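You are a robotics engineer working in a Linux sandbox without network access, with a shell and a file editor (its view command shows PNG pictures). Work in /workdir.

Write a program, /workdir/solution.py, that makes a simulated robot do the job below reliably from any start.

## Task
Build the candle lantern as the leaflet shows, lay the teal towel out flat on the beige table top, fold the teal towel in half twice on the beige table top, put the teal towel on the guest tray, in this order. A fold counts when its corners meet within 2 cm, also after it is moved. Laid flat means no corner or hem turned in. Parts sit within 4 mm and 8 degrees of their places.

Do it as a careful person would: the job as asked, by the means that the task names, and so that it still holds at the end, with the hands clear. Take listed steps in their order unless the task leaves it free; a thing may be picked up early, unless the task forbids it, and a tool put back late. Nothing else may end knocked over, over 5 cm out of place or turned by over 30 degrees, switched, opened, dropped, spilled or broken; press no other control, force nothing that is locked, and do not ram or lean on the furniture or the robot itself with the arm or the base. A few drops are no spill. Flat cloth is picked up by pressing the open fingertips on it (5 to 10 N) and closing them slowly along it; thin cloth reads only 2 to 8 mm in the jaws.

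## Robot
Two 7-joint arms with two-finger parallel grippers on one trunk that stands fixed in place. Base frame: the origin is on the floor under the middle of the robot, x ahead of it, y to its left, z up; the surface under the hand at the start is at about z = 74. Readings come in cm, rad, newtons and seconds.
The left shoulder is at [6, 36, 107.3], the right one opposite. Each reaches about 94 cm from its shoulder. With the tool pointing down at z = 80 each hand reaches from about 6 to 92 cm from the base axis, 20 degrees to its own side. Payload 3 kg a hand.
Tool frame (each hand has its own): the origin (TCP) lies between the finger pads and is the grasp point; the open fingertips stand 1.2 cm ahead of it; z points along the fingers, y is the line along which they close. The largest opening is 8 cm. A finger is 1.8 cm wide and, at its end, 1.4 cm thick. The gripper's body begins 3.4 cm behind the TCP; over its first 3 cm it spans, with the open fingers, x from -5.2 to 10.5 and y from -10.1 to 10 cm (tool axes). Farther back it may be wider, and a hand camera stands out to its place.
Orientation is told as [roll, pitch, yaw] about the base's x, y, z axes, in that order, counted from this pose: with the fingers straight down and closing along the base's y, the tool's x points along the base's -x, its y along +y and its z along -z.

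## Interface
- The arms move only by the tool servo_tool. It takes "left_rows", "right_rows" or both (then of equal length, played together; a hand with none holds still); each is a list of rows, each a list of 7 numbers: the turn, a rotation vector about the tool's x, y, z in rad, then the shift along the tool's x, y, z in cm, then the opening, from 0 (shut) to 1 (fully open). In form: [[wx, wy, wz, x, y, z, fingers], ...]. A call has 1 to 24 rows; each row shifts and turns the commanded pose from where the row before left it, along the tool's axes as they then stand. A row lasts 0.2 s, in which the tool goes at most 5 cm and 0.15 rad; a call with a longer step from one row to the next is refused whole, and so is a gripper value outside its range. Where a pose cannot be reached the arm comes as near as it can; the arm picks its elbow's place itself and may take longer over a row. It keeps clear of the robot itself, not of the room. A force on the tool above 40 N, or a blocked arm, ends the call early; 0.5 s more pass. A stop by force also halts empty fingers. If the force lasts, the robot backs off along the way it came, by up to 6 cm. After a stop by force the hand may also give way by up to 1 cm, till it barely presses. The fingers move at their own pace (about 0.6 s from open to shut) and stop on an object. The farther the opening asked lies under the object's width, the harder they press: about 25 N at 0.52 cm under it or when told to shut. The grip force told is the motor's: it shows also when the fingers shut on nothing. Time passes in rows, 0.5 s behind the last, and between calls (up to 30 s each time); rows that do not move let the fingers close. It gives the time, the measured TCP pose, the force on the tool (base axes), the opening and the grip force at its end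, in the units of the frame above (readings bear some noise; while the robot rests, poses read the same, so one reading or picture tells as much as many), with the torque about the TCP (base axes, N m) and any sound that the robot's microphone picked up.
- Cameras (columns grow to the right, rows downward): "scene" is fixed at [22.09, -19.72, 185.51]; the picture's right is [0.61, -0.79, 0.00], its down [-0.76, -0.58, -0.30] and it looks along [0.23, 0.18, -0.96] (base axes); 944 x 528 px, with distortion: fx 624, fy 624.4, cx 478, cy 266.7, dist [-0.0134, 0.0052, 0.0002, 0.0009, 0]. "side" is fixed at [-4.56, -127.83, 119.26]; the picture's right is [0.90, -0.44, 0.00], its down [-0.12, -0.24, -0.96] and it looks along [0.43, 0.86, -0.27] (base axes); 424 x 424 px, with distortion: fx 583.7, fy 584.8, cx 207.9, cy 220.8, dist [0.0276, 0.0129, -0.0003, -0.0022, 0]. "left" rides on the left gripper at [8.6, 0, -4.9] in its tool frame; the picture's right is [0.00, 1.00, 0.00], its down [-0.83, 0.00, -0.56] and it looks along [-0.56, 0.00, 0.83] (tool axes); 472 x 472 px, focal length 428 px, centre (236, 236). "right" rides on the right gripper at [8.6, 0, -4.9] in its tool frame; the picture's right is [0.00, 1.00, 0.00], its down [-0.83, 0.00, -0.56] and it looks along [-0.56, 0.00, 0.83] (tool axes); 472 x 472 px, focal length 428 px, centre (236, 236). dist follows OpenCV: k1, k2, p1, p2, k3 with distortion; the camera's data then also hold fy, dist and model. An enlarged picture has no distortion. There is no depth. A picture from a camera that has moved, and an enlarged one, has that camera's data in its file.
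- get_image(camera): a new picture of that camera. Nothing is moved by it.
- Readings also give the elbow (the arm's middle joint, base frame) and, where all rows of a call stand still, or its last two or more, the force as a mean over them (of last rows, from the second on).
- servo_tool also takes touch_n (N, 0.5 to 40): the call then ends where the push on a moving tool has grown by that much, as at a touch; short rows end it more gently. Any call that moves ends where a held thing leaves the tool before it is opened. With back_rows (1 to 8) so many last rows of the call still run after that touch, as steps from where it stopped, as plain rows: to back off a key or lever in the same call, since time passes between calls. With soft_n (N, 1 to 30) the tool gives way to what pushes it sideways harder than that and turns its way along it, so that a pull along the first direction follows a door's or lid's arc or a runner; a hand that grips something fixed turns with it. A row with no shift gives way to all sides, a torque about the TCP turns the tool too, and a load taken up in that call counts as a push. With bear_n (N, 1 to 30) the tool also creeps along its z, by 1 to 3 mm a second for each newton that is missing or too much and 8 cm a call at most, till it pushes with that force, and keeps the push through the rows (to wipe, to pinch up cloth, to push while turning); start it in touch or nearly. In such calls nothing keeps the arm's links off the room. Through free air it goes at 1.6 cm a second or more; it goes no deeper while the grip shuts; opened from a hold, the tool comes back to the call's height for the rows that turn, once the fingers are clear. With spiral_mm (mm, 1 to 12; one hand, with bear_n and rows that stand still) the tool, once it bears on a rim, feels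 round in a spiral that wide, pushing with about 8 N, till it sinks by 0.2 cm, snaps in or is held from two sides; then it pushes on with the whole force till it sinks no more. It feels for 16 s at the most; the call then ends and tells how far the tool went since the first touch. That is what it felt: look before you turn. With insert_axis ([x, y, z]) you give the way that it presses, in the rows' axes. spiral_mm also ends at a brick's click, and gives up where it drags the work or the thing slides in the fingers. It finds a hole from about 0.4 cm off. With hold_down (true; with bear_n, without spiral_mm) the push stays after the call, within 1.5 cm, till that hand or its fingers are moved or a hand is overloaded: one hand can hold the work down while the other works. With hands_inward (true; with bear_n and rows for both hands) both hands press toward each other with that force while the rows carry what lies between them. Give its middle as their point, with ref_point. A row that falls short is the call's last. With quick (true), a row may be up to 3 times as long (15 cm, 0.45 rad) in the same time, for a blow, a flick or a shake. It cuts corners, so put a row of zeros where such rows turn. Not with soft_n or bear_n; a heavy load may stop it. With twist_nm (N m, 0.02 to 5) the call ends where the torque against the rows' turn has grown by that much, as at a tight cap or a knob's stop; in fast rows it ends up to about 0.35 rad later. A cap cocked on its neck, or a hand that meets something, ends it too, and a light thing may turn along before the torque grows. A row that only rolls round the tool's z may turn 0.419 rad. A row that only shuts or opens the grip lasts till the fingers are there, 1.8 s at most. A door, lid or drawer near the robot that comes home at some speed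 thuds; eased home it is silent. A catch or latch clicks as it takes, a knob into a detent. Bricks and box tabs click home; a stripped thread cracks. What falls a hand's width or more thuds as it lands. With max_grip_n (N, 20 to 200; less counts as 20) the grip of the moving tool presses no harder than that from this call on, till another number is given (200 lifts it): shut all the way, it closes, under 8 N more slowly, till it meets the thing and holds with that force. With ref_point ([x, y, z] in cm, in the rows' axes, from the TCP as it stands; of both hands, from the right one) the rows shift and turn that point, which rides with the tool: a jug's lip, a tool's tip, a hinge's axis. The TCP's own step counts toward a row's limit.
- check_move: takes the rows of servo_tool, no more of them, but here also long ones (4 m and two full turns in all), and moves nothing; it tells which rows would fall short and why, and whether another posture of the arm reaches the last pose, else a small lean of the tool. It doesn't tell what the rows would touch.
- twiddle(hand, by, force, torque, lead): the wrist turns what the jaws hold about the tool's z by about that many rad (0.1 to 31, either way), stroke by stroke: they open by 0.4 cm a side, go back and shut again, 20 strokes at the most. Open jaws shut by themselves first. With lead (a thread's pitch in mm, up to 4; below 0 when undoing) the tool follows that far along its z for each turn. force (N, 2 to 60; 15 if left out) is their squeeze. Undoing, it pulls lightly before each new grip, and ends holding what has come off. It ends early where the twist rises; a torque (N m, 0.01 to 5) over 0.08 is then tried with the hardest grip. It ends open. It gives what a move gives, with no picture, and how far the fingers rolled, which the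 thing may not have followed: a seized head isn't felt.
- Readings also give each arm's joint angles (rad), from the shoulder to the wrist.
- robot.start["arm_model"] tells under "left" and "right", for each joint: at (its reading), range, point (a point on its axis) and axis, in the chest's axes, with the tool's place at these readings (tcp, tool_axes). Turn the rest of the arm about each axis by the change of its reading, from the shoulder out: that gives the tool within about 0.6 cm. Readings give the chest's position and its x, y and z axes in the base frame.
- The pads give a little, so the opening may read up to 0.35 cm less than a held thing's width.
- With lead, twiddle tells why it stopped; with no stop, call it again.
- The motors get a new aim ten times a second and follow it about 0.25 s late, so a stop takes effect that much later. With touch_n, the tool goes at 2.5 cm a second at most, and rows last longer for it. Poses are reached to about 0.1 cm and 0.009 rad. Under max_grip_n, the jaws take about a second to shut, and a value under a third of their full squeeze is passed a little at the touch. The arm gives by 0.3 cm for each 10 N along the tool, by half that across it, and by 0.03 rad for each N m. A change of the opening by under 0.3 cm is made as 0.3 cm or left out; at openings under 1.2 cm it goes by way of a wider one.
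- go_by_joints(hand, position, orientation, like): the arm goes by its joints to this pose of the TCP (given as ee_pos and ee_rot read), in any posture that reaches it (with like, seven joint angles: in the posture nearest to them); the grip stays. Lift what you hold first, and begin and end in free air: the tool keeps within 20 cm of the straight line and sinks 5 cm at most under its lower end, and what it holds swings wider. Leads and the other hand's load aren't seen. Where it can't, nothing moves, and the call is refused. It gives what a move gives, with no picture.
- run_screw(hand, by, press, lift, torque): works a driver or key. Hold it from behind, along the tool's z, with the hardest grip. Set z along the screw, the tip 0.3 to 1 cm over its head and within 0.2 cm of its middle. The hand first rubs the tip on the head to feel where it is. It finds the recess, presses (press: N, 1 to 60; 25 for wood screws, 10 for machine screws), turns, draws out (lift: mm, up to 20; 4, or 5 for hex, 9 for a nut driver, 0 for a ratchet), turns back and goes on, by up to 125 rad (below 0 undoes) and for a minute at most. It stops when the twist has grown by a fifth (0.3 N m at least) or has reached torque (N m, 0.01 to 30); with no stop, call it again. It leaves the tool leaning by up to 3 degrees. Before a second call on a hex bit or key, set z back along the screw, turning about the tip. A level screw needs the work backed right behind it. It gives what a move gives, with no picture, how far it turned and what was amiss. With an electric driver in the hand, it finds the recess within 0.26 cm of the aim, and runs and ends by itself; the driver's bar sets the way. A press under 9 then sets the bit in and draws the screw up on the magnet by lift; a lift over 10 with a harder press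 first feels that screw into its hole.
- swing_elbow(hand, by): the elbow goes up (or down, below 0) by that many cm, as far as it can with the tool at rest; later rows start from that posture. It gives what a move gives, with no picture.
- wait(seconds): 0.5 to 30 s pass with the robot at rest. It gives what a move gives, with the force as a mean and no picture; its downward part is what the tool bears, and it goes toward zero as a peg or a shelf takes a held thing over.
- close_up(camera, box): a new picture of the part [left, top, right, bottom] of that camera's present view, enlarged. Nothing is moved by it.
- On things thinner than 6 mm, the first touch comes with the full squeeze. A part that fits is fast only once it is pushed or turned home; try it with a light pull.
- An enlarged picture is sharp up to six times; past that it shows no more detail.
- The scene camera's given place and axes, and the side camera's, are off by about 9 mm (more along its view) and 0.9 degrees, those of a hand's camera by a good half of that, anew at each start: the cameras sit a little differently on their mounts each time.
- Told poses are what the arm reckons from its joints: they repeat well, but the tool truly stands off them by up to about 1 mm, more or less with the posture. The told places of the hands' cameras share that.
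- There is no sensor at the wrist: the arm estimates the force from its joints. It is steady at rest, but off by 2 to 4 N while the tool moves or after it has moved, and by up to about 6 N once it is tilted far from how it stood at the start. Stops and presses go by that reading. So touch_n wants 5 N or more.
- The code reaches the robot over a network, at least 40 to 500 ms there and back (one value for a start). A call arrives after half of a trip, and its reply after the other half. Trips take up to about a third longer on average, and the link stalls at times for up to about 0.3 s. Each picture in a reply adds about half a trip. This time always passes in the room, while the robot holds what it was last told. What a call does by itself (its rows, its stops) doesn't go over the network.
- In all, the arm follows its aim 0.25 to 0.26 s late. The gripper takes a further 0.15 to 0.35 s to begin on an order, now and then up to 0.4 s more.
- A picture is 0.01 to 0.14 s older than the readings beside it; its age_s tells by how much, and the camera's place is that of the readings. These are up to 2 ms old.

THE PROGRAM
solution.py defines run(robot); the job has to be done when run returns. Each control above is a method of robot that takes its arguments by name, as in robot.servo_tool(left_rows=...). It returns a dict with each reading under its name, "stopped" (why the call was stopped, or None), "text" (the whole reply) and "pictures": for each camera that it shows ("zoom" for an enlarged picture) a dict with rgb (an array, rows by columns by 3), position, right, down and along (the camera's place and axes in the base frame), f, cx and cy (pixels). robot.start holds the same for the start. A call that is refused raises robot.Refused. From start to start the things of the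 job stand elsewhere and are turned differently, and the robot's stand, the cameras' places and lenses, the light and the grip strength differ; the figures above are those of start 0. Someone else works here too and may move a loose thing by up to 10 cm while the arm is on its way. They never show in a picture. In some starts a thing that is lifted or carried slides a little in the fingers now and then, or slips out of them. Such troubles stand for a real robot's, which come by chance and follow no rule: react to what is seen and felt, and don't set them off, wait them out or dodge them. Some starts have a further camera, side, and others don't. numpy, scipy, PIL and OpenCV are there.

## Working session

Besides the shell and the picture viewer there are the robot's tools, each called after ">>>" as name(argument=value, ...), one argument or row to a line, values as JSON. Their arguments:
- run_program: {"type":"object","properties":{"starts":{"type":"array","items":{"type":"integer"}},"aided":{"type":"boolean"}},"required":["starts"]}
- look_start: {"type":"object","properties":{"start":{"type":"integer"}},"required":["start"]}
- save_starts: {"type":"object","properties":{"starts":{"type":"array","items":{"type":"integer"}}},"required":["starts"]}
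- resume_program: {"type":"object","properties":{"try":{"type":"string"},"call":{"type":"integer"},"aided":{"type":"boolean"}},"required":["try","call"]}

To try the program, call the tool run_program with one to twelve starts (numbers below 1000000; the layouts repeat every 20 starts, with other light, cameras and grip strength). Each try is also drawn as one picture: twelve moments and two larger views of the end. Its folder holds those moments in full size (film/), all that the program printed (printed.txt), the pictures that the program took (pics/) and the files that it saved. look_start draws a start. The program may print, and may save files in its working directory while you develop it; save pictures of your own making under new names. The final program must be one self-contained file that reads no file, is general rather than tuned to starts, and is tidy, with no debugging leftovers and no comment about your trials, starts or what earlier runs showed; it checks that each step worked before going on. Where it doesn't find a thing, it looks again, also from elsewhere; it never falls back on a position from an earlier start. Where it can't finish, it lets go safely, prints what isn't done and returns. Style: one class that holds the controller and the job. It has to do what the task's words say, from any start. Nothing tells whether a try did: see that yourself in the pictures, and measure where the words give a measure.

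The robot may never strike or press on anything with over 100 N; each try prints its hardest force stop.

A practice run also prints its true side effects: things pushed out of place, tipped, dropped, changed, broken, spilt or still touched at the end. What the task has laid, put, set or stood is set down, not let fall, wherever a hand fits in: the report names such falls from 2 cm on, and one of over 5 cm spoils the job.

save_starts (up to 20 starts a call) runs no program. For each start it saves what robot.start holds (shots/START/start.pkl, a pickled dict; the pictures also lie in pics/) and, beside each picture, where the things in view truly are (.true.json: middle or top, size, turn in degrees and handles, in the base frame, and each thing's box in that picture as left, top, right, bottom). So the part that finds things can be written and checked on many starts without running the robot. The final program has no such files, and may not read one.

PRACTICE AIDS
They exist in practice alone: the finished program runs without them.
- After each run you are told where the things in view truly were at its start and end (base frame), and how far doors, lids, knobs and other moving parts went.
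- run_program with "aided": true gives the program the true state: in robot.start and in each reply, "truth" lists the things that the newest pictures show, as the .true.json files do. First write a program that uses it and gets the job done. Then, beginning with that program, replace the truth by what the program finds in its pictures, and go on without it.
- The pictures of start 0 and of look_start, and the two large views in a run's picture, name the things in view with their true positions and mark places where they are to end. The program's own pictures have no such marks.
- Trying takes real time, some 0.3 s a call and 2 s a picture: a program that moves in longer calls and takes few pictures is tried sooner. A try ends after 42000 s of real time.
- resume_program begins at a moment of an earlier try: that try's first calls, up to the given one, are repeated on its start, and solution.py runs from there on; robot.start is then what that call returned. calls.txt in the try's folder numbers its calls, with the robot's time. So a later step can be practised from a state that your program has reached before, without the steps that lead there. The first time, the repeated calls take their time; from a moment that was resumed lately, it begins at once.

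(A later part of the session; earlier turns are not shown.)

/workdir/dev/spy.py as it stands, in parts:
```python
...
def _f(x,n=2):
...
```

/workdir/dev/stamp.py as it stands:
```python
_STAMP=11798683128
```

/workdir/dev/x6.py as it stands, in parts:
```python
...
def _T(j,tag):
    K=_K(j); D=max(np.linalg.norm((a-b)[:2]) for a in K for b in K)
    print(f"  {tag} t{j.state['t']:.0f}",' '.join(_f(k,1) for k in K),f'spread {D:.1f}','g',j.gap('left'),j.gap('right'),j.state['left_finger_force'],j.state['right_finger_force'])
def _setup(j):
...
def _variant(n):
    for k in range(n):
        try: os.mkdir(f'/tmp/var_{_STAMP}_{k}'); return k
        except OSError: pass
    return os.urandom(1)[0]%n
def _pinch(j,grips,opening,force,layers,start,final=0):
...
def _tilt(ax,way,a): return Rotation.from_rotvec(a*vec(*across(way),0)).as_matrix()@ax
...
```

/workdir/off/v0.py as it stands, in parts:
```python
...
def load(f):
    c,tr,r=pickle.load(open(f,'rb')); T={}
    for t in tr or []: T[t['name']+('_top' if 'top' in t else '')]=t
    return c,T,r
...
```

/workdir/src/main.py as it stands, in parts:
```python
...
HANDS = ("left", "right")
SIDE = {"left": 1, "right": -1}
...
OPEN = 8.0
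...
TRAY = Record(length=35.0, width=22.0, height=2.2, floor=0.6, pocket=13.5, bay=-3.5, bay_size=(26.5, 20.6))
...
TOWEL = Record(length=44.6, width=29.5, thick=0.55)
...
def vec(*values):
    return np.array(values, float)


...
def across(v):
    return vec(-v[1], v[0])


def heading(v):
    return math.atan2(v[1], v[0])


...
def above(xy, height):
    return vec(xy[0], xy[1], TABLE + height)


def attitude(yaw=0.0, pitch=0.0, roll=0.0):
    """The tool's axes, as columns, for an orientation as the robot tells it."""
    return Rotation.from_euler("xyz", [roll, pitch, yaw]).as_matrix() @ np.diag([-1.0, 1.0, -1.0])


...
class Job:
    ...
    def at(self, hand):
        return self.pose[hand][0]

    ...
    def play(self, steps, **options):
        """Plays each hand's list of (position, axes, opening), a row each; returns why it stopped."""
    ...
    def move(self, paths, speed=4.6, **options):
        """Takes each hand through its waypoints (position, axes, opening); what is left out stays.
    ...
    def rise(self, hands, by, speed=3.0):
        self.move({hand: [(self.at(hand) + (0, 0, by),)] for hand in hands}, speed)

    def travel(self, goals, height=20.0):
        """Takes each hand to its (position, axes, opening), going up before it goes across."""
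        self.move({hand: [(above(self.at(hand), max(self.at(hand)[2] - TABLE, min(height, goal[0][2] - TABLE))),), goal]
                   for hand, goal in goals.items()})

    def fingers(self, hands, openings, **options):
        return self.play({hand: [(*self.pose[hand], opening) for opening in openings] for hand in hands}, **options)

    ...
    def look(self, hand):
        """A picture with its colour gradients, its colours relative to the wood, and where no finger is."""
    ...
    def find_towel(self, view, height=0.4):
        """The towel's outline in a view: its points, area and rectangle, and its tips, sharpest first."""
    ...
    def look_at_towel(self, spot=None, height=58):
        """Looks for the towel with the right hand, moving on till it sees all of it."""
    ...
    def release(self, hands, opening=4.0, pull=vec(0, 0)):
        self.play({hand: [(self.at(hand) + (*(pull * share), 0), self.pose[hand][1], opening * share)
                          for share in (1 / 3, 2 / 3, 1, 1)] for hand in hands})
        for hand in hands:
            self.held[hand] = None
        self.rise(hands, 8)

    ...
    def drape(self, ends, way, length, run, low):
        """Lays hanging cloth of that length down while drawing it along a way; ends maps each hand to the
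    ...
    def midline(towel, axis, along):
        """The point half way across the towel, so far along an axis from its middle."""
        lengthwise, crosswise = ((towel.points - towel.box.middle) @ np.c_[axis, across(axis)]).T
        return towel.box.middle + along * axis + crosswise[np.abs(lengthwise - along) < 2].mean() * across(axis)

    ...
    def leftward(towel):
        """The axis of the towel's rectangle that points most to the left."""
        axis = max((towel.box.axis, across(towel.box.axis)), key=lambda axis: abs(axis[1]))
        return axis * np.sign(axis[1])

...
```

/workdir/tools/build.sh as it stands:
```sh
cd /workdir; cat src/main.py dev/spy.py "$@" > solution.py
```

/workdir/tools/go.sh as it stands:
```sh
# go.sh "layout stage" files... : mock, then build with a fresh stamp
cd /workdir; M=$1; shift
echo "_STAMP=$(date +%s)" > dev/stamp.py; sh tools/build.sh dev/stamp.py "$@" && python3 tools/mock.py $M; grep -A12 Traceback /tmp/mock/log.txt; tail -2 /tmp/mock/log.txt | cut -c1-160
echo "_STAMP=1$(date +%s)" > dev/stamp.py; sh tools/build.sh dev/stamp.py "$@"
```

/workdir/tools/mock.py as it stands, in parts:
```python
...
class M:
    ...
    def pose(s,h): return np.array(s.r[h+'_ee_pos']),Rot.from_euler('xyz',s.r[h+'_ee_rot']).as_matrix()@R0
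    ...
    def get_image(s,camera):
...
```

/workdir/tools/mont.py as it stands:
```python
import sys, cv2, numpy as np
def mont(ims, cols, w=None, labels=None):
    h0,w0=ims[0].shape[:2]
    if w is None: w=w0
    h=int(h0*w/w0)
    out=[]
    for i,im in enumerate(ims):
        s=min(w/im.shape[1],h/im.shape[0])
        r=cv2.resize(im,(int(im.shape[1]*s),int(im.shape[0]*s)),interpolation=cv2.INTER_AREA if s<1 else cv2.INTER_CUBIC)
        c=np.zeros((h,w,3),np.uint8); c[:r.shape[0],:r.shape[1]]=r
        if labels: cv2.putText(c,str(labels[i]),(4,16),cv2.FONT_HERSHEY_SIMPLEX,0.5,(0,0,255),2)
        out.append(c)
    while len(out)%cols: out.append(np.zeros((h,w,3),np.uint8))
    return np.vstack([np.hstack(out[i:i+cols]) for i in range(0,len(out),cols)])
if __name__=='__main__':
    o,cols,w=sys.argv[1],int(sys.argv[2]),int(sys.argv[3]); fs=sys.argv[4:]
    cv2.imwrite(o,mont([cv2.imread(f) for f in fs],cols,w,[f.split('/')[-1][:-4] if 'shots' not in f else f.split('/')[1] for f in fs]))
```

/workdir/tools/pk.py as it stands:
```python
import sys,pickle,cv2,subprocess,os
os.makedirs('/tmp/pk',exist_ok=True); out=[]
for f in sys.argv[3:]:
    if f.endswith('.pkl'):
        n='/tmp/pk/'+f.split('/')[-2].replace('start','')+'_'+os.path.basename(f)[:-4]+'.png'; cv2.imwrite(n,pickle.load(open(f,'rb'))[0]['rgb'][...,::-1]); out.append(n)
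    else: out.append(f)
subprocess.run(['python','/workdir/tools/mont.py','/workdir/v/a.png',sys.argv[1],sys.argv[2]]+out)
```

```bash
cd /workdir && for r in $(ls -d runs/* | tail -2); do cut -c1-200 $r/log.txt; done
```

```text
variant 0 02:12:40
(a=2.60 b=3.60 c=2.40 roll=0.00 gap=5.60 force=10 final=0 end=4.00 s=-11.50 wide=5 sweep=0) [67.39 14.33] [67.51 -3.23]
  closed t297 [67.9 16.2 0.9] [43.0 16.4 0.6] [42.6 15.5 0.3] [67.8 15.4 0.2] spread 25.3 g 1.01 1.39 24.4 24.1
  top t300 [54.4 16.3 11.3] [43.2 16.4 0.6] [42.7 15.5 0.3] [54.2 15.5 10.7] spread 11.7 g 0.91 1.03 21.4 16.0
  end t302 [44.0 16.3 2.9] [43.1 16.4 0.5] [42.7 15.5 0.2] [43.8 15.5 2.4] spread 1.5 g 0.91 0.96 21.7 25.8
   TCP [43.5 14.3 78.1]
  opened t304 [43.2 14.1 6.6] [43.3 16.5 0.5] [42.8 15.5 0.3] [43.2 13.9 5.7] spread 2.6 g 5.02 4.97 0.2 0.0
  gone t306 [36.9 16.1 0.3] [43.3 16.5 0.5] [42.8 15.6 0.3] [39.3 15.6 1.7] spread 6.4 g 5.02 4.97 0.0 0.0
314s #14 look_at_towel  -> towel(area 403 23.2x18.8 at [46.0 5.4] ax [0.00 1.00] tips [37 16]108 [39 -5]113 [56 17]117 [54 -6]125) v2 T [36.9 16.1 0.3] [43.3 16.5 0.5] [42.8 15.6 0.3] [39.3 15.6 1.7] 
END 314.0 real 173
variant 1 02:16:30
(a=2.60 b=3.60 c=2.20 roll=0.70 gap=4.60 force=10 final=1.50 end=5.60 s=-11.50 wide=5 sweep=3) [67.59 14.33] [67.71 -3.23]
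  closed t295 [68.4 16.2 0.4] [41.9 16.2 0.7] [41.7 15.2 0.3] [68.0 15.4 0.1] spread 26.7 g 1.46 1.32 11.4 5.5
  top t300 [55.2 16.3 11.3] [41.9 16.2 0.7] [41.7 15.2 0.3] [55.3 15.4 10.4] spread 13.6 g 1.44 1.37 1.6 0.9
  end t303 [45.1 16.2 4.8] [41.9 16.2 0.7] [41.7 15.2 0.3] [45.6 15.3 4.0] spread 3.9 g 1.42 1.34 0.5 0.7
   TCP [43.6 14.3 79.6]
  opened t310 [41.9 14.8 6.2] [41.9 16.2 0.7] [41.7 15.2 0.3] [43.0 14.2 5.7] spread 2.3 g 5.02 5.04 0.1 0.0
  gone t312 [39.1 15.8 1.6] [41.9 16.2 0.8] [41.7 15.3 0.3] [41.2 15.4 2.9] spread 2.8 g 5.02 5.04 0.3 0.1
323s #14 look_at_towel  -> towel(area 386 23.6x17.5 at [47.5 5.0] ax [-0.02 1.00] tips [39 17]106 [56 17]123 [55 -6]128 [43 -6]153 [41 -5]154) v2 T [39.1 15.8 1.6] [41.9 16.2 0.8] [41.7 15.3 0.3] [41.
END 323.2 real 222
```

```bash
cd /workdir
cat > dev/x8.py <<'E'
def _classic(j,half,V):
    grips,mid={},{}; axis=j.leftward(half); out=-across(axis); way=-out; W=29.5
    for h,along in(('left',half.box.width/2-V.a),('right',V.b-half.box.width/2)):
        ax=attitude(heading(axis)-math.pi/2-SIDE[h]*math.pi/2,-.15); mid[h]=j.midline(half,axis,along)-1.2*ax[:2,2]
        grips[h]=(mid[h]+(W/2-V.c)*out,ax)
    print(_f(V),_f(grips['left'][0]),_f(grips['right'][0]))
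    j.travel({h:(above(xy,18),ax,V.gap) for h,(xy,ax) in grips.items()})
    _pinch(j,grips,V.gap,V.force,2,3.8,V.final)
    P=lambda pts:{h:[(above(mid[h]+s*out,z),_tilt(grips[h][1],way,r)) for s,z,r in pts] for h in HANDS}
    for pts in V.path:
        j.move(P(pts),3); _T(j,str(pts[-1]))
    print('   TCP',_f(j.at('left'),1),j.state['left_joint angles'],j.state['right_joint angles'])
    j.play({h:[(j.at(h),j.pose[h][1],g) for g in(2.5,3.5,V.wide,V.wide)] for h in HANDS}); _T(j,'opened')
    for h in HANDS: j.held[h]=None
    j.move({h:[(j.at(h)+(*(V.sweep*way),3),),(j.at(h)+(*(V.sweep*way),10),)] for h in HANDS},2); _T(j,'gone')
    return j.look_at_towel(mid['right']+7*axis+7*way,42)
def _job(j):
    _setup(j); half=j.find_towel(j.look('right')); k=_variant(2); print('variant',k,_time.strftime('%X'))
    V=[Record(a=2.6,b=3.6,c=2.2,gap=4.6,force=10,final=1.3,wide=5,sweep=3,
              path=[[(9,8,.3),(3,15,.8),(-4,21,1.5)],[(0,17,1.5),(7,11,1.3)],[(1,11,1.1),(-3,9,.9),(-5.5,5.6,.7)]]),
       Record(a=2.6,b=3.6,c=2.2,gap=4.6,force=10,final=1.3,wide=5,sweep=3,
              path=[[(9,8,.1),(3,19,.5),(3,28,1.2),(14,26,1.5)],[(10,24.5,1.5),(2,21,1.5),(-5,15,1.3),(-11,10,.9)],[(-5,11,.5),(1,8,.2),(6,3.8,0)]])][k]
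    if k: V.sweep=0
    _classic(j,half,V)
E
sh tools/go.sh "18 3" dev/x6.py dev/x8.py
```

```text
27s #14 look_at_towel  -> towel(area 258 20.0x19.8 at [63.8 -14.9] ax [0.00 1.00] tips [54 -5]48 [56 -23]70 [74 -4]87 [73 -24]106 [57 -5]152) v2 T 
END 27.2 real 0
```

```bash
cd /workdir && sed -i 's/\[(-5,11,.5),(1,8,.2),(6,3.8,0)\]/[(-4,11,.5),(3,8,.2),(8,3.8,0)]/' dev/x8.py && sh tools/go.sh "18 3" dev/x6.py dev/x8.py
```

```text
27s #14 look_at_towel  -> towel(area 258 20.0x19.8 at [63.8 -14.9] ax [0.00 1.00] tips [54 -5]48 [56 -23]70 [74 -4]87 [73 -24]106 [57 -5]152) v2 T 
END 27.2 real 0
```

>>> resume_program(
  try="runs/020_start18",
  call=154,
  aided=true,
)

```text
start 18: the program ran to its end; ended at 302 s after 8 calls; force stops 0; side effects: gt towel is still touched; picture: runs/024_start18/film.png
truly, at the start (base frame, cm): brass candle cup middle [45.7, 14.0, 75.1], turned 26.0 degrees; votive candle middle [77.5, 14.0, 76.7], turned 110.0 degrees; amber glass chimney middle [68.1, 30.9, 78.2], turned -30.0 degrees; teal towel middle [64.9, -14.2, 76.1], its own corners [[61.0, -8.5, 74.3], [74.8, -5.3, 75.4], [67.1, -28.9, 74.3], [53.9, -10.4, 75.0]], 28% lying open; beige table top top [73.4, -14.0, 74.0], turned -90.0 degrees; guest tray top [56.9, -48.5, 74.6], turned -90.0 degrees; guest tray middle [60.4, -48.5, 75.1], turned -90.0 degrees; leaflet middle [93.0, -2.0, 87.3], turned -86.0 degrees
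truly, at the end (base frame, cm): brass candle cup middle [74.0, -48.4, 75.7], turned 26.0 degrees; votive candle middle [74.0, -48.3, 77.7], turned 110.0 degrees; amber glass chimney middle [74.0, -48.3, 79.2], turned -30.0 degrees; teal towel middle [54.5, 3.7, 76.8], its own corners [[60.0, 13.7, 77.6], [43.5, 16.3, 74.7], [43.2, 15.5, 74.3], [70.6, 6.1, 74.3]], 40% lying open; beige table top top [73.4, -14.0, 74.0], turned -90.0 degrees; guest tray top [56.9, -48.5, 74.6], turned -90.0 degrees; leaflet middle [93.0, -2.0, 87.3], turned -86.0 degrees
```

>>> resume_program(
  try="runs/020_start18",
  call=154,
  aided=true,
)

```text
start 18: the program ran to its end; ended at 325 s after 18 calls; force stops 0; side effects: none; picture: runs/025_start18/film.png
truly, at the start (base frame, cm): brass candle cup middle [45.7, 14.0, 75.1], turned 26.0 degrees; votive candle middle [77.5, 14.0, 76.7], turned 110.0 degrees; amber glass chimney middle [68.1, 30.9, 78.2], turned -30.0 degrees; teal towel middle [64.9, -14.2, 76.1], its own corners [[61.0, -8.5, 74.3], [74.8, -5.3, 75.4], [67.1, -28.9, 74.3], [53.9, -10.4, 75.0]], 28% lying open; beige table top top [73.4, -14.0, 74.0], turned -90.0 degrees; guest tray top [56.9, -48.5, 74.6], turned -90.0 degrees; guest tray middle [60.4, -48.5, 75.1], turned -90.0 degrees; leaflet middle [93.0, -2.0, 87.3], turned -86.0 degrees
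truly, at the end (base frame, cm): brass candle cup middle [74.0, -48.4, 75.7], turned 26.0 degrees; votive candle middle [74.0, -48.3, 77.7], turned 110.0 degrees; amber glass chimney middle [74.0, -48.3, 79.2], turned -30.0 degrees; teal towel middle [57.8, 12.3, 75.6], its own corners [[56.6, 16.8, 75.6], [64.2, 25.9, 74.4], [66.2, 25.1, 74.7], [57.2, 15.7, 75.4]], 27% lying open; beige table top top [73.4, -14.0, 74.0], turned -90.0 degrees; guest tray top [56.9, -48.5, 74.6], turned -90.0 degrees
```

```bash
cd /workdir && for r in $(ls -d runs/* | tail -2); do cut -c1-170 $r/log.txt | grep -v '^(a'; done
```

```text
variant 0 02:25:18
  closed t295 [68.4 16.3 0.5] [41.9 16.2 0.7] [41.7 15.3 0.3] [68.0 15.5 0.1] spread 26.7 g 1.46 1.46 9.2 6.5
   !! #6 stopped in row 3 (left hand): the held thing left the tool; the commanded pose is now the measured one
   !! #8 stopped in row 7 (right hand): the held thing left the tool; the commanded pose is now the measured one
Traceback (most recent call last):
  File "solution.py", line 1080, in run
    try: _job(j)
         ~~~~^^^
  File "solution.py", line 1170, in _job
    _classic(j,half,V)
    ~~~~~~~~^^^^^^^^^^
  File "solution.py", line 1157, in _classic
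    j.move(P(pts),3); _T(j,str(pts[-1]))
    ~~~~~~^^^^^^^^^^
  File "solution.py", line 1068, in _move
    r=_mv(self,paths,*a,**o)
  File "solution.py", line 178, in move
    raise RuntimeError(stopped)
RuntimeError: stopped in row 7 (right hand): the held thing left the tool; the commanded pose is now the measured one
END 301.6 real 110
variant 1 02:29:45
  closed t295 [68.5 16.3 0.5] [41.9 16.2 0.7] [41.8 15.3 0.3] [68.1 15.5 0.1] spread 26.7 g 1.51 1.18 8.6 6.7
   !! #6 stopped in row 3 (left hand): the held thing left the tool; the commanded pose is now the measured one
  (14, 26, 1.5) t303 [70.7 16.4 26.4] [72.6 24.2 2.0] [72.6 23.3 0.7] [71.9 15.6 26.3] spread 8.6 g 1.2 1.25 1.6 0.2
  (-11, 10, 0.9) t306 [45.6 16.5 9.5] [63.9 26.0 0.4] [65.9 25.3 0.7] [46.7 16.0 8.7] spread 22.1 g 1.15 1.25 0.7 0.0
  (8, 3.8, 0) t309 [63.4 16.3 2.6] [64.7 26.1 0.4] [66.8 25.3 0.8] [61.9 16.2 1.6] spread 10.3 g 1.2 1.25 2.1 0.0
   TCP [63.1 14.3 78.0] [-0.283, 0.777, 0.609, 1.97, -0.529, 0.531, -0.932] [0.035, 0.826, 0.485, 1.796, -0.396, 0.565, -0.869]
  opened t312 [62.8 16.2 2.5] [64.2 25.9 0.4] [66.2 25.1 0.8] [60.3 16.3 1.8] spread 10.6 g 4.94 4.97 0.0 0.0
  gone t313 [56.6 16.8 1.6] [64.2 25.9 0.4] [66.2 25.1 0.7] [57.2 15.7 1.4] spread 13.0 g 4.97 4.97 0.2 0.0
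   SHORT right ['look_at_towel'] [60.4 11.8 126.1] [55.8 8.1 117.8] [0.496, 0.867, 0.449, 0.487, -0.049, 2.114, 0.824]
325s #18 look_at_towel  -> towel(area 343 22.7x22.2 at [60.5 12.1] ax [0.91 0.42] tips [47 18]118 [64 26]128 [67 25]132 [61 1]137 [68 21]151 [65 3]155) v3 T [56.6 16.8 1.
END 325.2 real 331
```

```bash
cd /workdir && sed -i 's/c=2.2,gap=4.6,force=10,final=1.3/c=2.4,gap=5.2,force=10,final=0/' dev/x8.py && sh tools/go.sh "18 3" dev/x6.py dev/x8.py
```

```text
27s #14 look_at_towel  -> towel(area 339 22.6x15.0 at [59.5 -10.0] ax [0.00 1.00] tips [52 -20]108 [52 2]108 [67 -20]108 [67 2]108) v2 T 
END 27.2 real 0
```

>>> resume_program(
  try="runs/020_start18",
  call=154,
  aided=true,
)

```text
start 18: the program ran to its end; ended at 326 s after 14 calls; force stops 0; side effects: none; picture: runs/026_start18/film.png
truly, at the start (base frame, cm): brass candle cup middle [45.7, 14.0, 75.1], turned 26.0 degrees; votive candle middle [77.5, 14.0, 76.7], turned 110.0 degrees; amber glass chimney middle [68.1, 30.9, 78.2], turned -30.0 degrees; teal towel middle [64.9, -14.2, 76.1], its own corners [[61.0, -8.5, 74.3], [74.8, -5.3, 75.4], [67.1, -28.9, 74.3], [53.9, -10.4, 75.0]], 28% lying open; beige table top top [73.4, -14.0, 74.0], turned -90.0 degrees; guest tray top [56.9, -48.5, 74.6], turned -90.0 degrees; guest tray middle [60.4, -48.5, 75.1], turned -90.0 degrees; leaflet middle [93.0, -2.0, 87.3], turned -86.0 degrees
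truly, at the end (base frame, cm): brass candle cup middle [74.0, -48.4, 75.7], turned 26.0 degrees; votive candle middle [74.0, -48.3, 77.7], turned 110.0 degrees; amber glass chimney middle [74.0, -48.3, 79.2], turned -30.0 degrees; teal towel middle [52.7, 5.3, 75.4], its own corners [[44.8, 16.4, 75.6], [45.9, 15.9, 74.8], [45.9, 15.1, 74.3], [46.9, 15.6, 76.8]], 27% lying open; beige table top top [73.4, -14.0, 74.0], turned -90.0 degrees; guest tray top [56.9, -48.5, 74.6], turned -90.0 degrees
```

>>> resume_program(
  try="runs/020_start18",
  call=154,
  aided=true,
)

```text
start 18: the program ran to its end; ended at 338 s after 17 calls; force stops 0; side effects: none; picture: runs/027_start18/film.png
truly, at the start (base frame, cm): brass candle cup middle [45.7, 14.0, 75.1], turned 26.0 degrees; votive candle middle [77.5, 14.0, 76.7], turned 110.0 degrees; amber glass chimney middle [68.1, 30.9, 78.2], turned -30.0 degrees; teal towel middle [64.9, -14.2, 76.1], its own corners [[61.0, -8.5, 74.3], [74.8, -5.3, 75.4], [67.1, -28.9, 74.3], [53.9, -10.4, 75.0]], 28% lying open; beige table top top [73.4, -14.0, 74.0], turned -90.0 degrees; guest tray top [56.9, -48.5, 74.6], turned -90.0 degrees; guest tray middle [60.4, -48.5, 75.1], turned -90.0 degrees; leaflet middle [93.0, -2.0, 87.3], turned -86.0 degrees
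truly, at the end (base frame, cm): brass candle cup middle [74.0, -48.4, 75.7], turned 26.0 degrees; votive candle middle [74.0, -48.3, 77.7], turned 110.0 degrees; amber glass chimney middle [74.0, -48.3, 79.2], turned -30.0 degrees; teal towel middle [60.1, 5.2, 75.4], its own corners [[65.3, 16.2, 76.8], [66.5, 16.0, 74.5], [69.0, 15.2, 74.7], [63.9, 15.4, 75.5]], 28% lying open; beige table top top [73.4, -14.0, 74.0], turned -90.0 degrees; guest tray top [56.9, -48.5, 74.6], turned -90.0 degrees
```

```bash
cd /workdir && for r in $(ls -d runs/* | tail -2); do cut -c1-150 $r/log.txt | grep -v '^(a' | grep -v '^    \|^  File'; done
```

```text
variant 0 02:36:50
  closed t299 [68.0 16.1 0.6] [42.4 16.1 0.7] [42.1 15.2 0.3] [67.7 15.2 0.2] spread 25.9 g 1.39 1.13 24.5 23.1
  (-4, 21, 1.5) t305 [52.0 16.2 21.2] [45.6 15.8 0.8] [45.7 15.1 0.3] [53.5 15.4 21.0] spread 7.9 g 0.82 0.77 26.4 24.6
  (7, 11, 1.3) t307 [62.9 16.1 11.2] [45.9 15.8 0.8] [45.9 15.1 0.3] [64.3 15.4 10.7] spread 18.4 g 0.79 0.77 25.8 24.4
  (-5.5, 5.6, 0.7) t309 [50.4 16.2 5.1] [45.9 15.8 0.8] [45.9 15.1 0.3] [51.2 15.4 3.9] spread 5.3 g 0.77 0.72 26.3 23.4
   TCP [49.6 14.4 79.5] [-0.082, 0.429, 0.482, 2.419, -2.595, 0.456, 1.215] [0.449, 0.483, 0.173, 2.236, -2.279, 0.401, 1.162]
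  opened t316 [47.1 15.4 6.4] [45.9 15.8 0.8] [45.9 15.1 0.3] [48.6 14.5 5.9] spread 3.0 g 4.97 5.04 0.0 0.1
  gone t318 [44.8 16.4 1.6] [45.9 15.9 0.8] [45.9 15.1 0.3] [46.9 15.6 2.8] spread 2.2 g 4.97 5.04 0.1 0.1
326s #14 look_at_towel  -> towel(area 374 23.4x16.6 at [52.8 5.1] ax [0.00 1.00] tips [61 17]114 [45 17]115 [60 -6]115 [46 -5]137) v2 T [44.8 16.4 1.6
END 325.9 real 360
variant 1 02:44:12
  closed t295 [68.2 16.1 0.4] [42.4 16.1 0.7] [42.1 15.2 0.3] [67.8 15.4 0.2] spread 26.1 g 1.39 1.2 24.9 24.9
  (14, 26, 1.5) t302 [70.3 16.3 26.4] [69.4 16.5 1.7] [74.1 16.0 1.3] [71.4 15.6 26.1] spread 4.7 g 0.82 0.82 26.4 23.1
  (-11, 10, 0.9) t305 [45.3 16.3 9.4] [66.3 16.0 0.5] [68.7 15.1 0.7] [46.1 15.6 8.6] spread 23.4 g 0.77 0.79 25.8 22.5
  (8, 3.8, 0) t308 [63.2 16.5 2.6] [66.6 16.0 0.6] [69.1 15.1 0.7] [63.0 15.7 1.1] spread 6.1 g 0.74 0.74 26.3 21.2
   TCP [62.9 14.5 77.8] [-0.267, 0.77, 0.59, 1.977, -0.529, 0.522, -0.925] [0.033, 0.827, 0.489, 1.798, -0.398, 0.562, -0.869]
  opened t325 [65.0 16.2 2.5] [66.5 16.0 0.5] [69.0 15.2 0.7] [63.9 15.4 1.4] spread 5.1 g 5.04 4.94 0.3 0.0
  gone t326 [65.3 16.2 2.8] [66.5 16.0 0.5] [69.0 15.2 0.7] [63.9 15.4 1.5] spread 5.1 g 5.04 4.94 0.1 0.1
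   SHORT right ['look_at_towel'] [62.0 5.0 126.1] [57.5 4.5 119.1] [0.443, 0.848, 0.436, 0.48, -0.045, 2.152, 0.773]
338s #17 look_at_towel  -> towel(area 370 23.7x16.8 at [61.0 5.1] ax [-0.01 1.00] tips [69 15]114 [53 17]117 [67 -6]123 [53 -6]128 [66 17]132) v3 T [6
END 337.6 real 400
```

```bash
cd /workdir
cat > dev/x9.py <<'E'
def _edge(j,half,V,sgn):
    grips,mid={},{}; axis=j.leftward(half); out=-across(axis)
    for h,along in(('left',half.box.width/2-V.a),('right',V.b-half.box.width/2)):
        ax=attitude(heading(axis)-math.pi/2-SIDE[h]*math.pi/2,-.15); mid[h]=j.midline(half,axis,along)-1.2*ax[:2,2]
        grips[h]=(mid[h]+sgn*(29.5/2-V.c)*out,ax)
    j.travel({h:(above(xy,14),ax,V.gap) for h,(xy,ax) in grips.items()})
    _pinch(j,grips,V.gap,V.force,2,3.8)
    return (lambda pts:{h:[(above(mid[h]+s*out,z),_tilt(grips[h][1],-out,r)) for s,z,r in pts] for h in HANDS}),mid,out
def _settle(j,half,V):
    P,mid,out=_edge(j,half,V,-1)
    for pts in V.settle: j.move(P(pts),3); _T(j,str(pts[-1]))
    j.release(HANDS,5.0); _T(j,'settled')
    return j.look_at_towel((mid['left']+mid['right'])/2,46)
def _classic(j,half,V):
    P,mid,out=_edge(j,half,V,1)
    j.move(P(V.path),3); _T(j,'end'); print('   TCP',_f(j.at('left'),1))
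    j.play({h:[(j.at(h),j.pose[h][1],g) for g in(2.5,3.5,5,5)] for h in HANDS})
    for h in HANDS: j.held[h]=None
    j.move({h:[(j.at(h)+(*(-V.sweep*out),3),),(j.at(h)+(*(-V.sweep*out),10),)] for h in HANDS},2); _T(j,'gone')
    return j.look_at_towel((mid['left']+mid['right'])/2-6*out,42)
def _keel(j,p,V):
    axis=j.leftward(p); out=-across(axis); nose=((p.points-p.box.middle)@out); nose=np.percentile(nose,99)
    xy=p.box.middle+V.along*axis+(nose-V.k)*out; ax=attitude(heading(axis))
    j.travel({'right':(above(xy,16),ax,8)}); _pinch(j,{'right':(xy,ax)},8,V.kforce,4,6)
    bay=j.tray.middle+TRAY.bay*j.tray.axis+V.along*j.tray.axis; at=lambda a,h:above(bay+(0,a),h)
    j.move({'right':[(above(xy+2*out,10),),(above(xy+2*out,17),),(at(12,17),attitude()),(at(5,14),)]},2.5); _T(j,'hang'); _snap(j,'hang')
    j.move({'right':[(at(*q),) for q in V.lay]},2); _T(j,'low')
    j.move({'right':[(at(V.lay[-1][0],3.4),)]},0.5,touch_n=7)
    j.fingers(['right'],[0,0,*np.linspace(2.4,OPEN,10),OPEN],bear_n=7); j.held['right']=None
    j.rise(['right'],8,2); _T(j,'placed')
    return j.look_at_towel(bay,42)
def _snap(j,tag):
    j.robot.stack+= [tag,'s']; j.robot.get_image(camera='right'); del j.robot.stack[-2:]
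def _job(j):
    _setup(j); half=j.find_towel(j.look('right'))
    V=Record(a=2.6,b=3.6,c=2.4,gap=5.2,force=10,sweep=3,settle=[[(-9,8,0),(0,18,0),(6,22,0)],[(0,17,0),(-7,9,0),(-10,3.6,0)]],
       path=[(9,7.5,.1),(4,11.5,.2),(-1,12.5,.35),(-6,10.5,.55),(-9,7,.7),(-10.2,5.6,.7)],k=7,along=0,kforce=11,lay=[(5,10.5),(0,7),(-.5,5.2)])
    _keel(j,_classic(j,_settle(j,half,V),V),V)
E
sh tools/go.sh "18 3" dev/x6.py dev/x9.py
```

```text
76s #39 look_at_towel  -> towel(area 339 22.6x15.0 at [61.0 -49.5] ax [-1.00 0.00] tips [50 -56]108 [50 -42]108 [72 -56]108 [72 -42]108) v6 T 
END 76.30000000000001 real 0
```

>>> resume_program(
  try="runs/020_start18",
  call=154,
  aided=true,
)

```text
start 18: the program ran to its end; ended at 342 s after 20 calls; force stops 0; side effects: gt towel is still touched; picture: runs/028_start18/film.png
truly, at the start (base frame, cm): brass candle cup middle [45.7, 14.0, 75.1], turned 26.0 degrees; votive candle middle [77.5, 14.0, 76.7], turned 110.0 degrees; amber glass chimney middle [68.1, 30.9, 78.2], turned -30.0 degrees; teal towel middle [64.9, -14.2, 76.1], its own corners [[61.0, -8.5, 74.3], [74.8, -5.3, 75.4], [67.1, -28.9, 74.3], [53.9, -10.4, 75.0]], 28% lying open; beige table top top [73.4, -14.0, 74.0], turned -90.0 degrees; guest tray top [56.9, -48.5, 74.6], turned -90.0 degrees; guest tray middle [60.4, -48.5, 75.1], turned -90.0 degrees; leaflet middle [93.0, -2.0, 87.3], turned -86.0 degrees
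truly, at the end (base frame, cm): brass candle cup middle [74.0, -48.4, 75.7], turned 26.0 degrees; votive candle middle [74.0, -48.3, 77.7], turned 110.0 degrees; amber glass chimney middle [74.0, -48.3, 79.2], turned -30.0 degrees; teal towel middle [54.2, 5.5, 76.0], its own corners [[62.1, 16.0, 82.7], [40.9, 15.9, 74.8], [40.2, 14.5, 74.3], [62.5, 16.0, 80.0]], 40% lying open; beige table top top [73.4, -14.0, 74.0], turned -90.0 degrees; guest tray top [56.9, -48.5, 74.6], turned -90.0 degrees; leaflet middle [93.0, -2.0, 87.3], turned -86.0 degrees
```

```bash
cd /workdir && for r in $(ls -d runs/* | tail -1); do cut -c1-150 $r/log.txt | grep -v '^(a' | grep -v '^    \|^  File'; python3 tools/pk.py 4 330 $r/p00[2-5]*.pkl; done
```

```text
   !! #5 stopped in row 9 (right hand): the held thing left the tool; the commanded pose is now the measured one
  closed t299 [67.5 17.1 0.8] [42.8 15.8 0.8] [42.8 15.2 0.1] [67.9 16.3 0.3] spread 25.1 g 0.84 0.65 25.7 15.9
  (6, 22, 0) t303 [67.2 17.2 0.9] [60.9 16.0 20.9] [60.9 15.4 20.2] [67.8 16.3 0.3] spread 7.0 g 0.79 0.48 24.0 25.8
  (-10, 3.6, 0) t306 [67.2 17.2 0.8] [44.8 16.0 2.7] [44.8 15.5 2.0] [67.8 16.3 0.3] spread 23.0 g 0.79 0.48 24.1 25.3
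  settled t319 [67.2 17.2 0.8] [39.1 15.3 0.9] [38.5 13.8 0.3] [67.8 16.3 0.3] spread 29.4 g 5.02 4.97 0.0 0.1
326s #14 look_at_towel  -> towel(area 676 30.6x23.6 at [53.7 5.3] ax [1.00 0.04] tips [70 -5]103 [41 -6]104 [67 18]120 [39 16]122) v2 T [67.2 17.2 0.8
  closed t337 [65.9 16.6 2.7] [40.9 15.9 0.8] [40.2 14.5 0.3] [66.0 16.0 0.3] spread 25.8 g 1.03 0.96 22.0 24.9
   !! #20 stopped in row 4 (left hand): the arm was blocked; the commanded pose is now the measured one
Traceback (most recent call last):
RuntimeError: stopped in row 4 (left hand): the arm was blocked; the commanded pose is now the measured one
END 341.8 real 429
```

View /workdir/v/a.png

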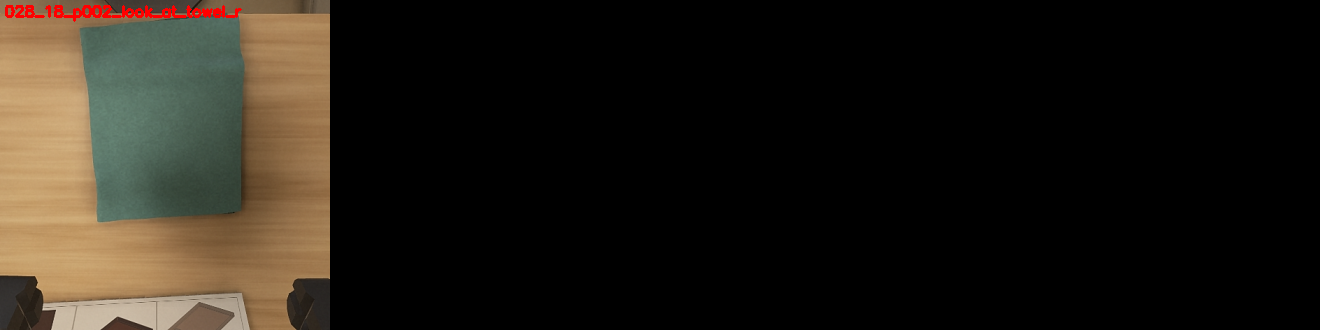

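```bash
cd /workdir && python3 - <<'E'
import pickle,cv2,numpy as np
o=[]
for f in['runs/022_start18/p002_look_at_towel_r.pkl','runs/026_start18/p002_look_at_towel_r.pkl','runs/027_start18/p002_look_at_towel_r.pkl']:
    p=pickle.load(open(f,'rb'))[0]['rgb']; g=p[...,1].astype(int)-p[...,0]>12; ys,xs=np.nonzero(g); cy,cx=int(np.median(ys)),int(np.median(xs))
    c=p[max(0,cy-115):cy+115,max(0,cx-150):cx+150].astype(float); c=np.clip((c-30)*1.9,0,255).astype(np.uint8); o.append(cv2.resize(c,(420,322),interpolation=cv2.INTER_CUBIC))
cv2.imwrite('v/a.png',np.hstack(o)[...,::-1])
E
grep -c . runs/028_start18/log.txt; grep SHORT runs/028_start18/log.txt; ls runs/028_start18/film runs/026_start18/film
```

```text
24
runs/026_start18/film:
00_282s.png
01_282s.png
02_299s.png
03_299s.png
04_299s.png
05_299s.png
06_316s.png
07_316s.png
08_316s.png
09_316s.png
10_326s.png
11_326s.png

runs/028_start18/film:
00_282s.png
01_282s.png
02_299s.png
03_299s.png
04_299s.png
05_317s.png
06_317s.png
07_337s.png
08_337s.png
09_337s.png
10_342s.png
11_342s.png
```

View /workdir/v/a.png

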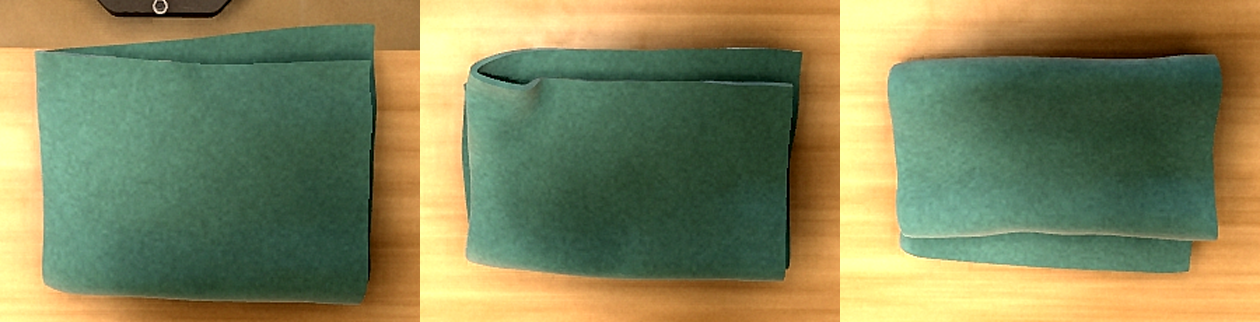

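```bash
cd /workdir && python3 tools/pk.py 2 600 runs/028_start18/film/07_337s.png runs/028_start18/film/11_342s.png; cat runs/028_start18/printed.txt | tail -3; tail -8 runs/028_start18/calls.txt
```

```text
167 326.0 s servo_tool
168 326.1 s get_image
169 329.7 s servo_tool
170 331.3 s servo_tool
171 332.9 s servo_tool
172 337.2 s servo_tool
173 338.5 s servo_tool
174 341.8 s servo_tool
```

View /workdir/v/a.png

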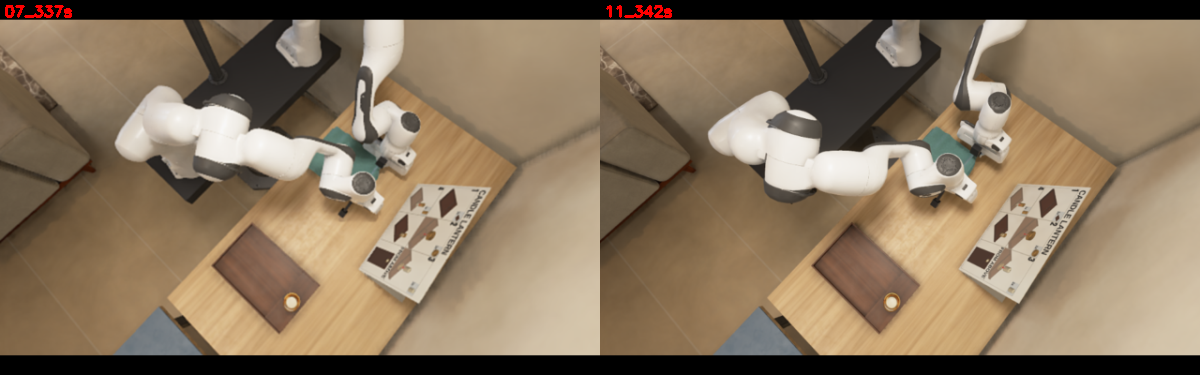

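```bash
cd /workdir
cat > dev/x10.py <<'E'
def _fold1(j,towel,V):
    outward,grips,ends=-across(j.leftward(towel)),{},{}; x,reach=56,TOWEL.width/2-3.2
    for hand,pitch in(('left',.25),('right',-.1)):
        grips[hand]=j.midline(towel,outward,SIDE[hand]*reach)+V.shift*across(outward),attitude(heading(outward)+V.psi,pitch)
        ends[hand]=vec(x+SIDE[hand]*reach,-5),attitude(V.psi,pitch)
    j.travel({h:(above(xy,18)+(0,6*SIDE[h],0),ax,6) for h,(xy,ax) in grips.items()})
    _pinch(j,grips,6,10,1,3.2); j.drape(ends,vec(0,-1),22.2,26,3.0); j.release(HANDS); _T(j,'half')
    return j.look_at_towel(vec(x,6),48)
def _classic(j,half,V):
    grips,ends={},{}; axis=j.leftward(half); out=-across(axis); A,O=((half.points-half.box.middle)@np.c_[axis,out]).T
    for h,along in(('left',half.box.width/2-V.a),('right',V.b-half.box.width/2)):
        ax=attitude(heading(axis)-math.pi/2-SIDE[h]*math.pi/2,-.25); base=half.box.middle+along*axis-1.2*ax[:2,2]
        o=O[np.abs(A-along)<1]; lo,hi=np.percentile(o,[1,99]); print(h,'edges',_f(base+lo*out),_f(base+hi*out))
        grips[h]=(base+(hi-V.c)*out,ax); ends[h]=base+(lo+V.land[h])*out
    j.travel({h:(above(xy,14),ax,V.gap) for h,(xy,ax) in grips.items()})
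    _pinch(j,grips,V.gap,V.force,2,3.8); print('   TCP',_f(j.at('left'),1),'elb',j.state['left_elbow'],j.state['right_elbow'])
    P=lambda pts:{h:[(above(ends[h]+s*(grips[h][0]-ends[h]),z),) for s,z in pts] for h in HANDS}
    j.move(P(((.83,7.5),(.58,11.5),(.33,12),(.12,9.5))),3); _T(j,'top'); _snap(j,'top','left');  _snap(j,'top')
    j.move(P(((.03,6),(0,4))),3); print('   TCP',_f(j.at('left'),1),'elb',j.state['left_elbow'],j.state['right_elbow'])
    j.play({h:[(j.at(h)+(0,0,.02*i),j.pose[h][1],g) for i,g in enumerate((1.5,2.5,3.5,5,5))] for h in HANDS})
    for h in HANDS: j.held[h]=None
    j.rise(HANDS,10,2); _T(j,'gone')
    return j.look_at_towel((ends['left']+ends['right'])/2+3*out,42)
def _snap(j,tag,cam='right'):
    j.robot.stack+= [tag,'s']; j.robot.get_image(camera=cam); del j.robot.stack[-2:]
def _job(j):
    _setup(j); t=j.look_at_towel()
    V=Record(psi=-0.22,shift=0.3,a=2.5,b=3.0,c=2.7,gap=5.6,force=10,land={'left':7.6,'right':6.9},k=7,along=0,kforce=11,lay=[(5,10.5),(0,7),(-.5,5.2)])
    _keel(j,_classic(j,_fold1(j,t,V),V),V)
E
sh tools/go.sh "18 2" dev/x6.py dev/x9.py dev/x10.py
```

```text
82s #45 look_at_towel  -> towel(area 339 22.6x15.0 at [61.0 -49.5] ax [-1.00 0.00] tips [50 -56]108 [50 -42]108 [72 -56]108 [72 -42]108) v8 T 
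END 82.0 real 0
```

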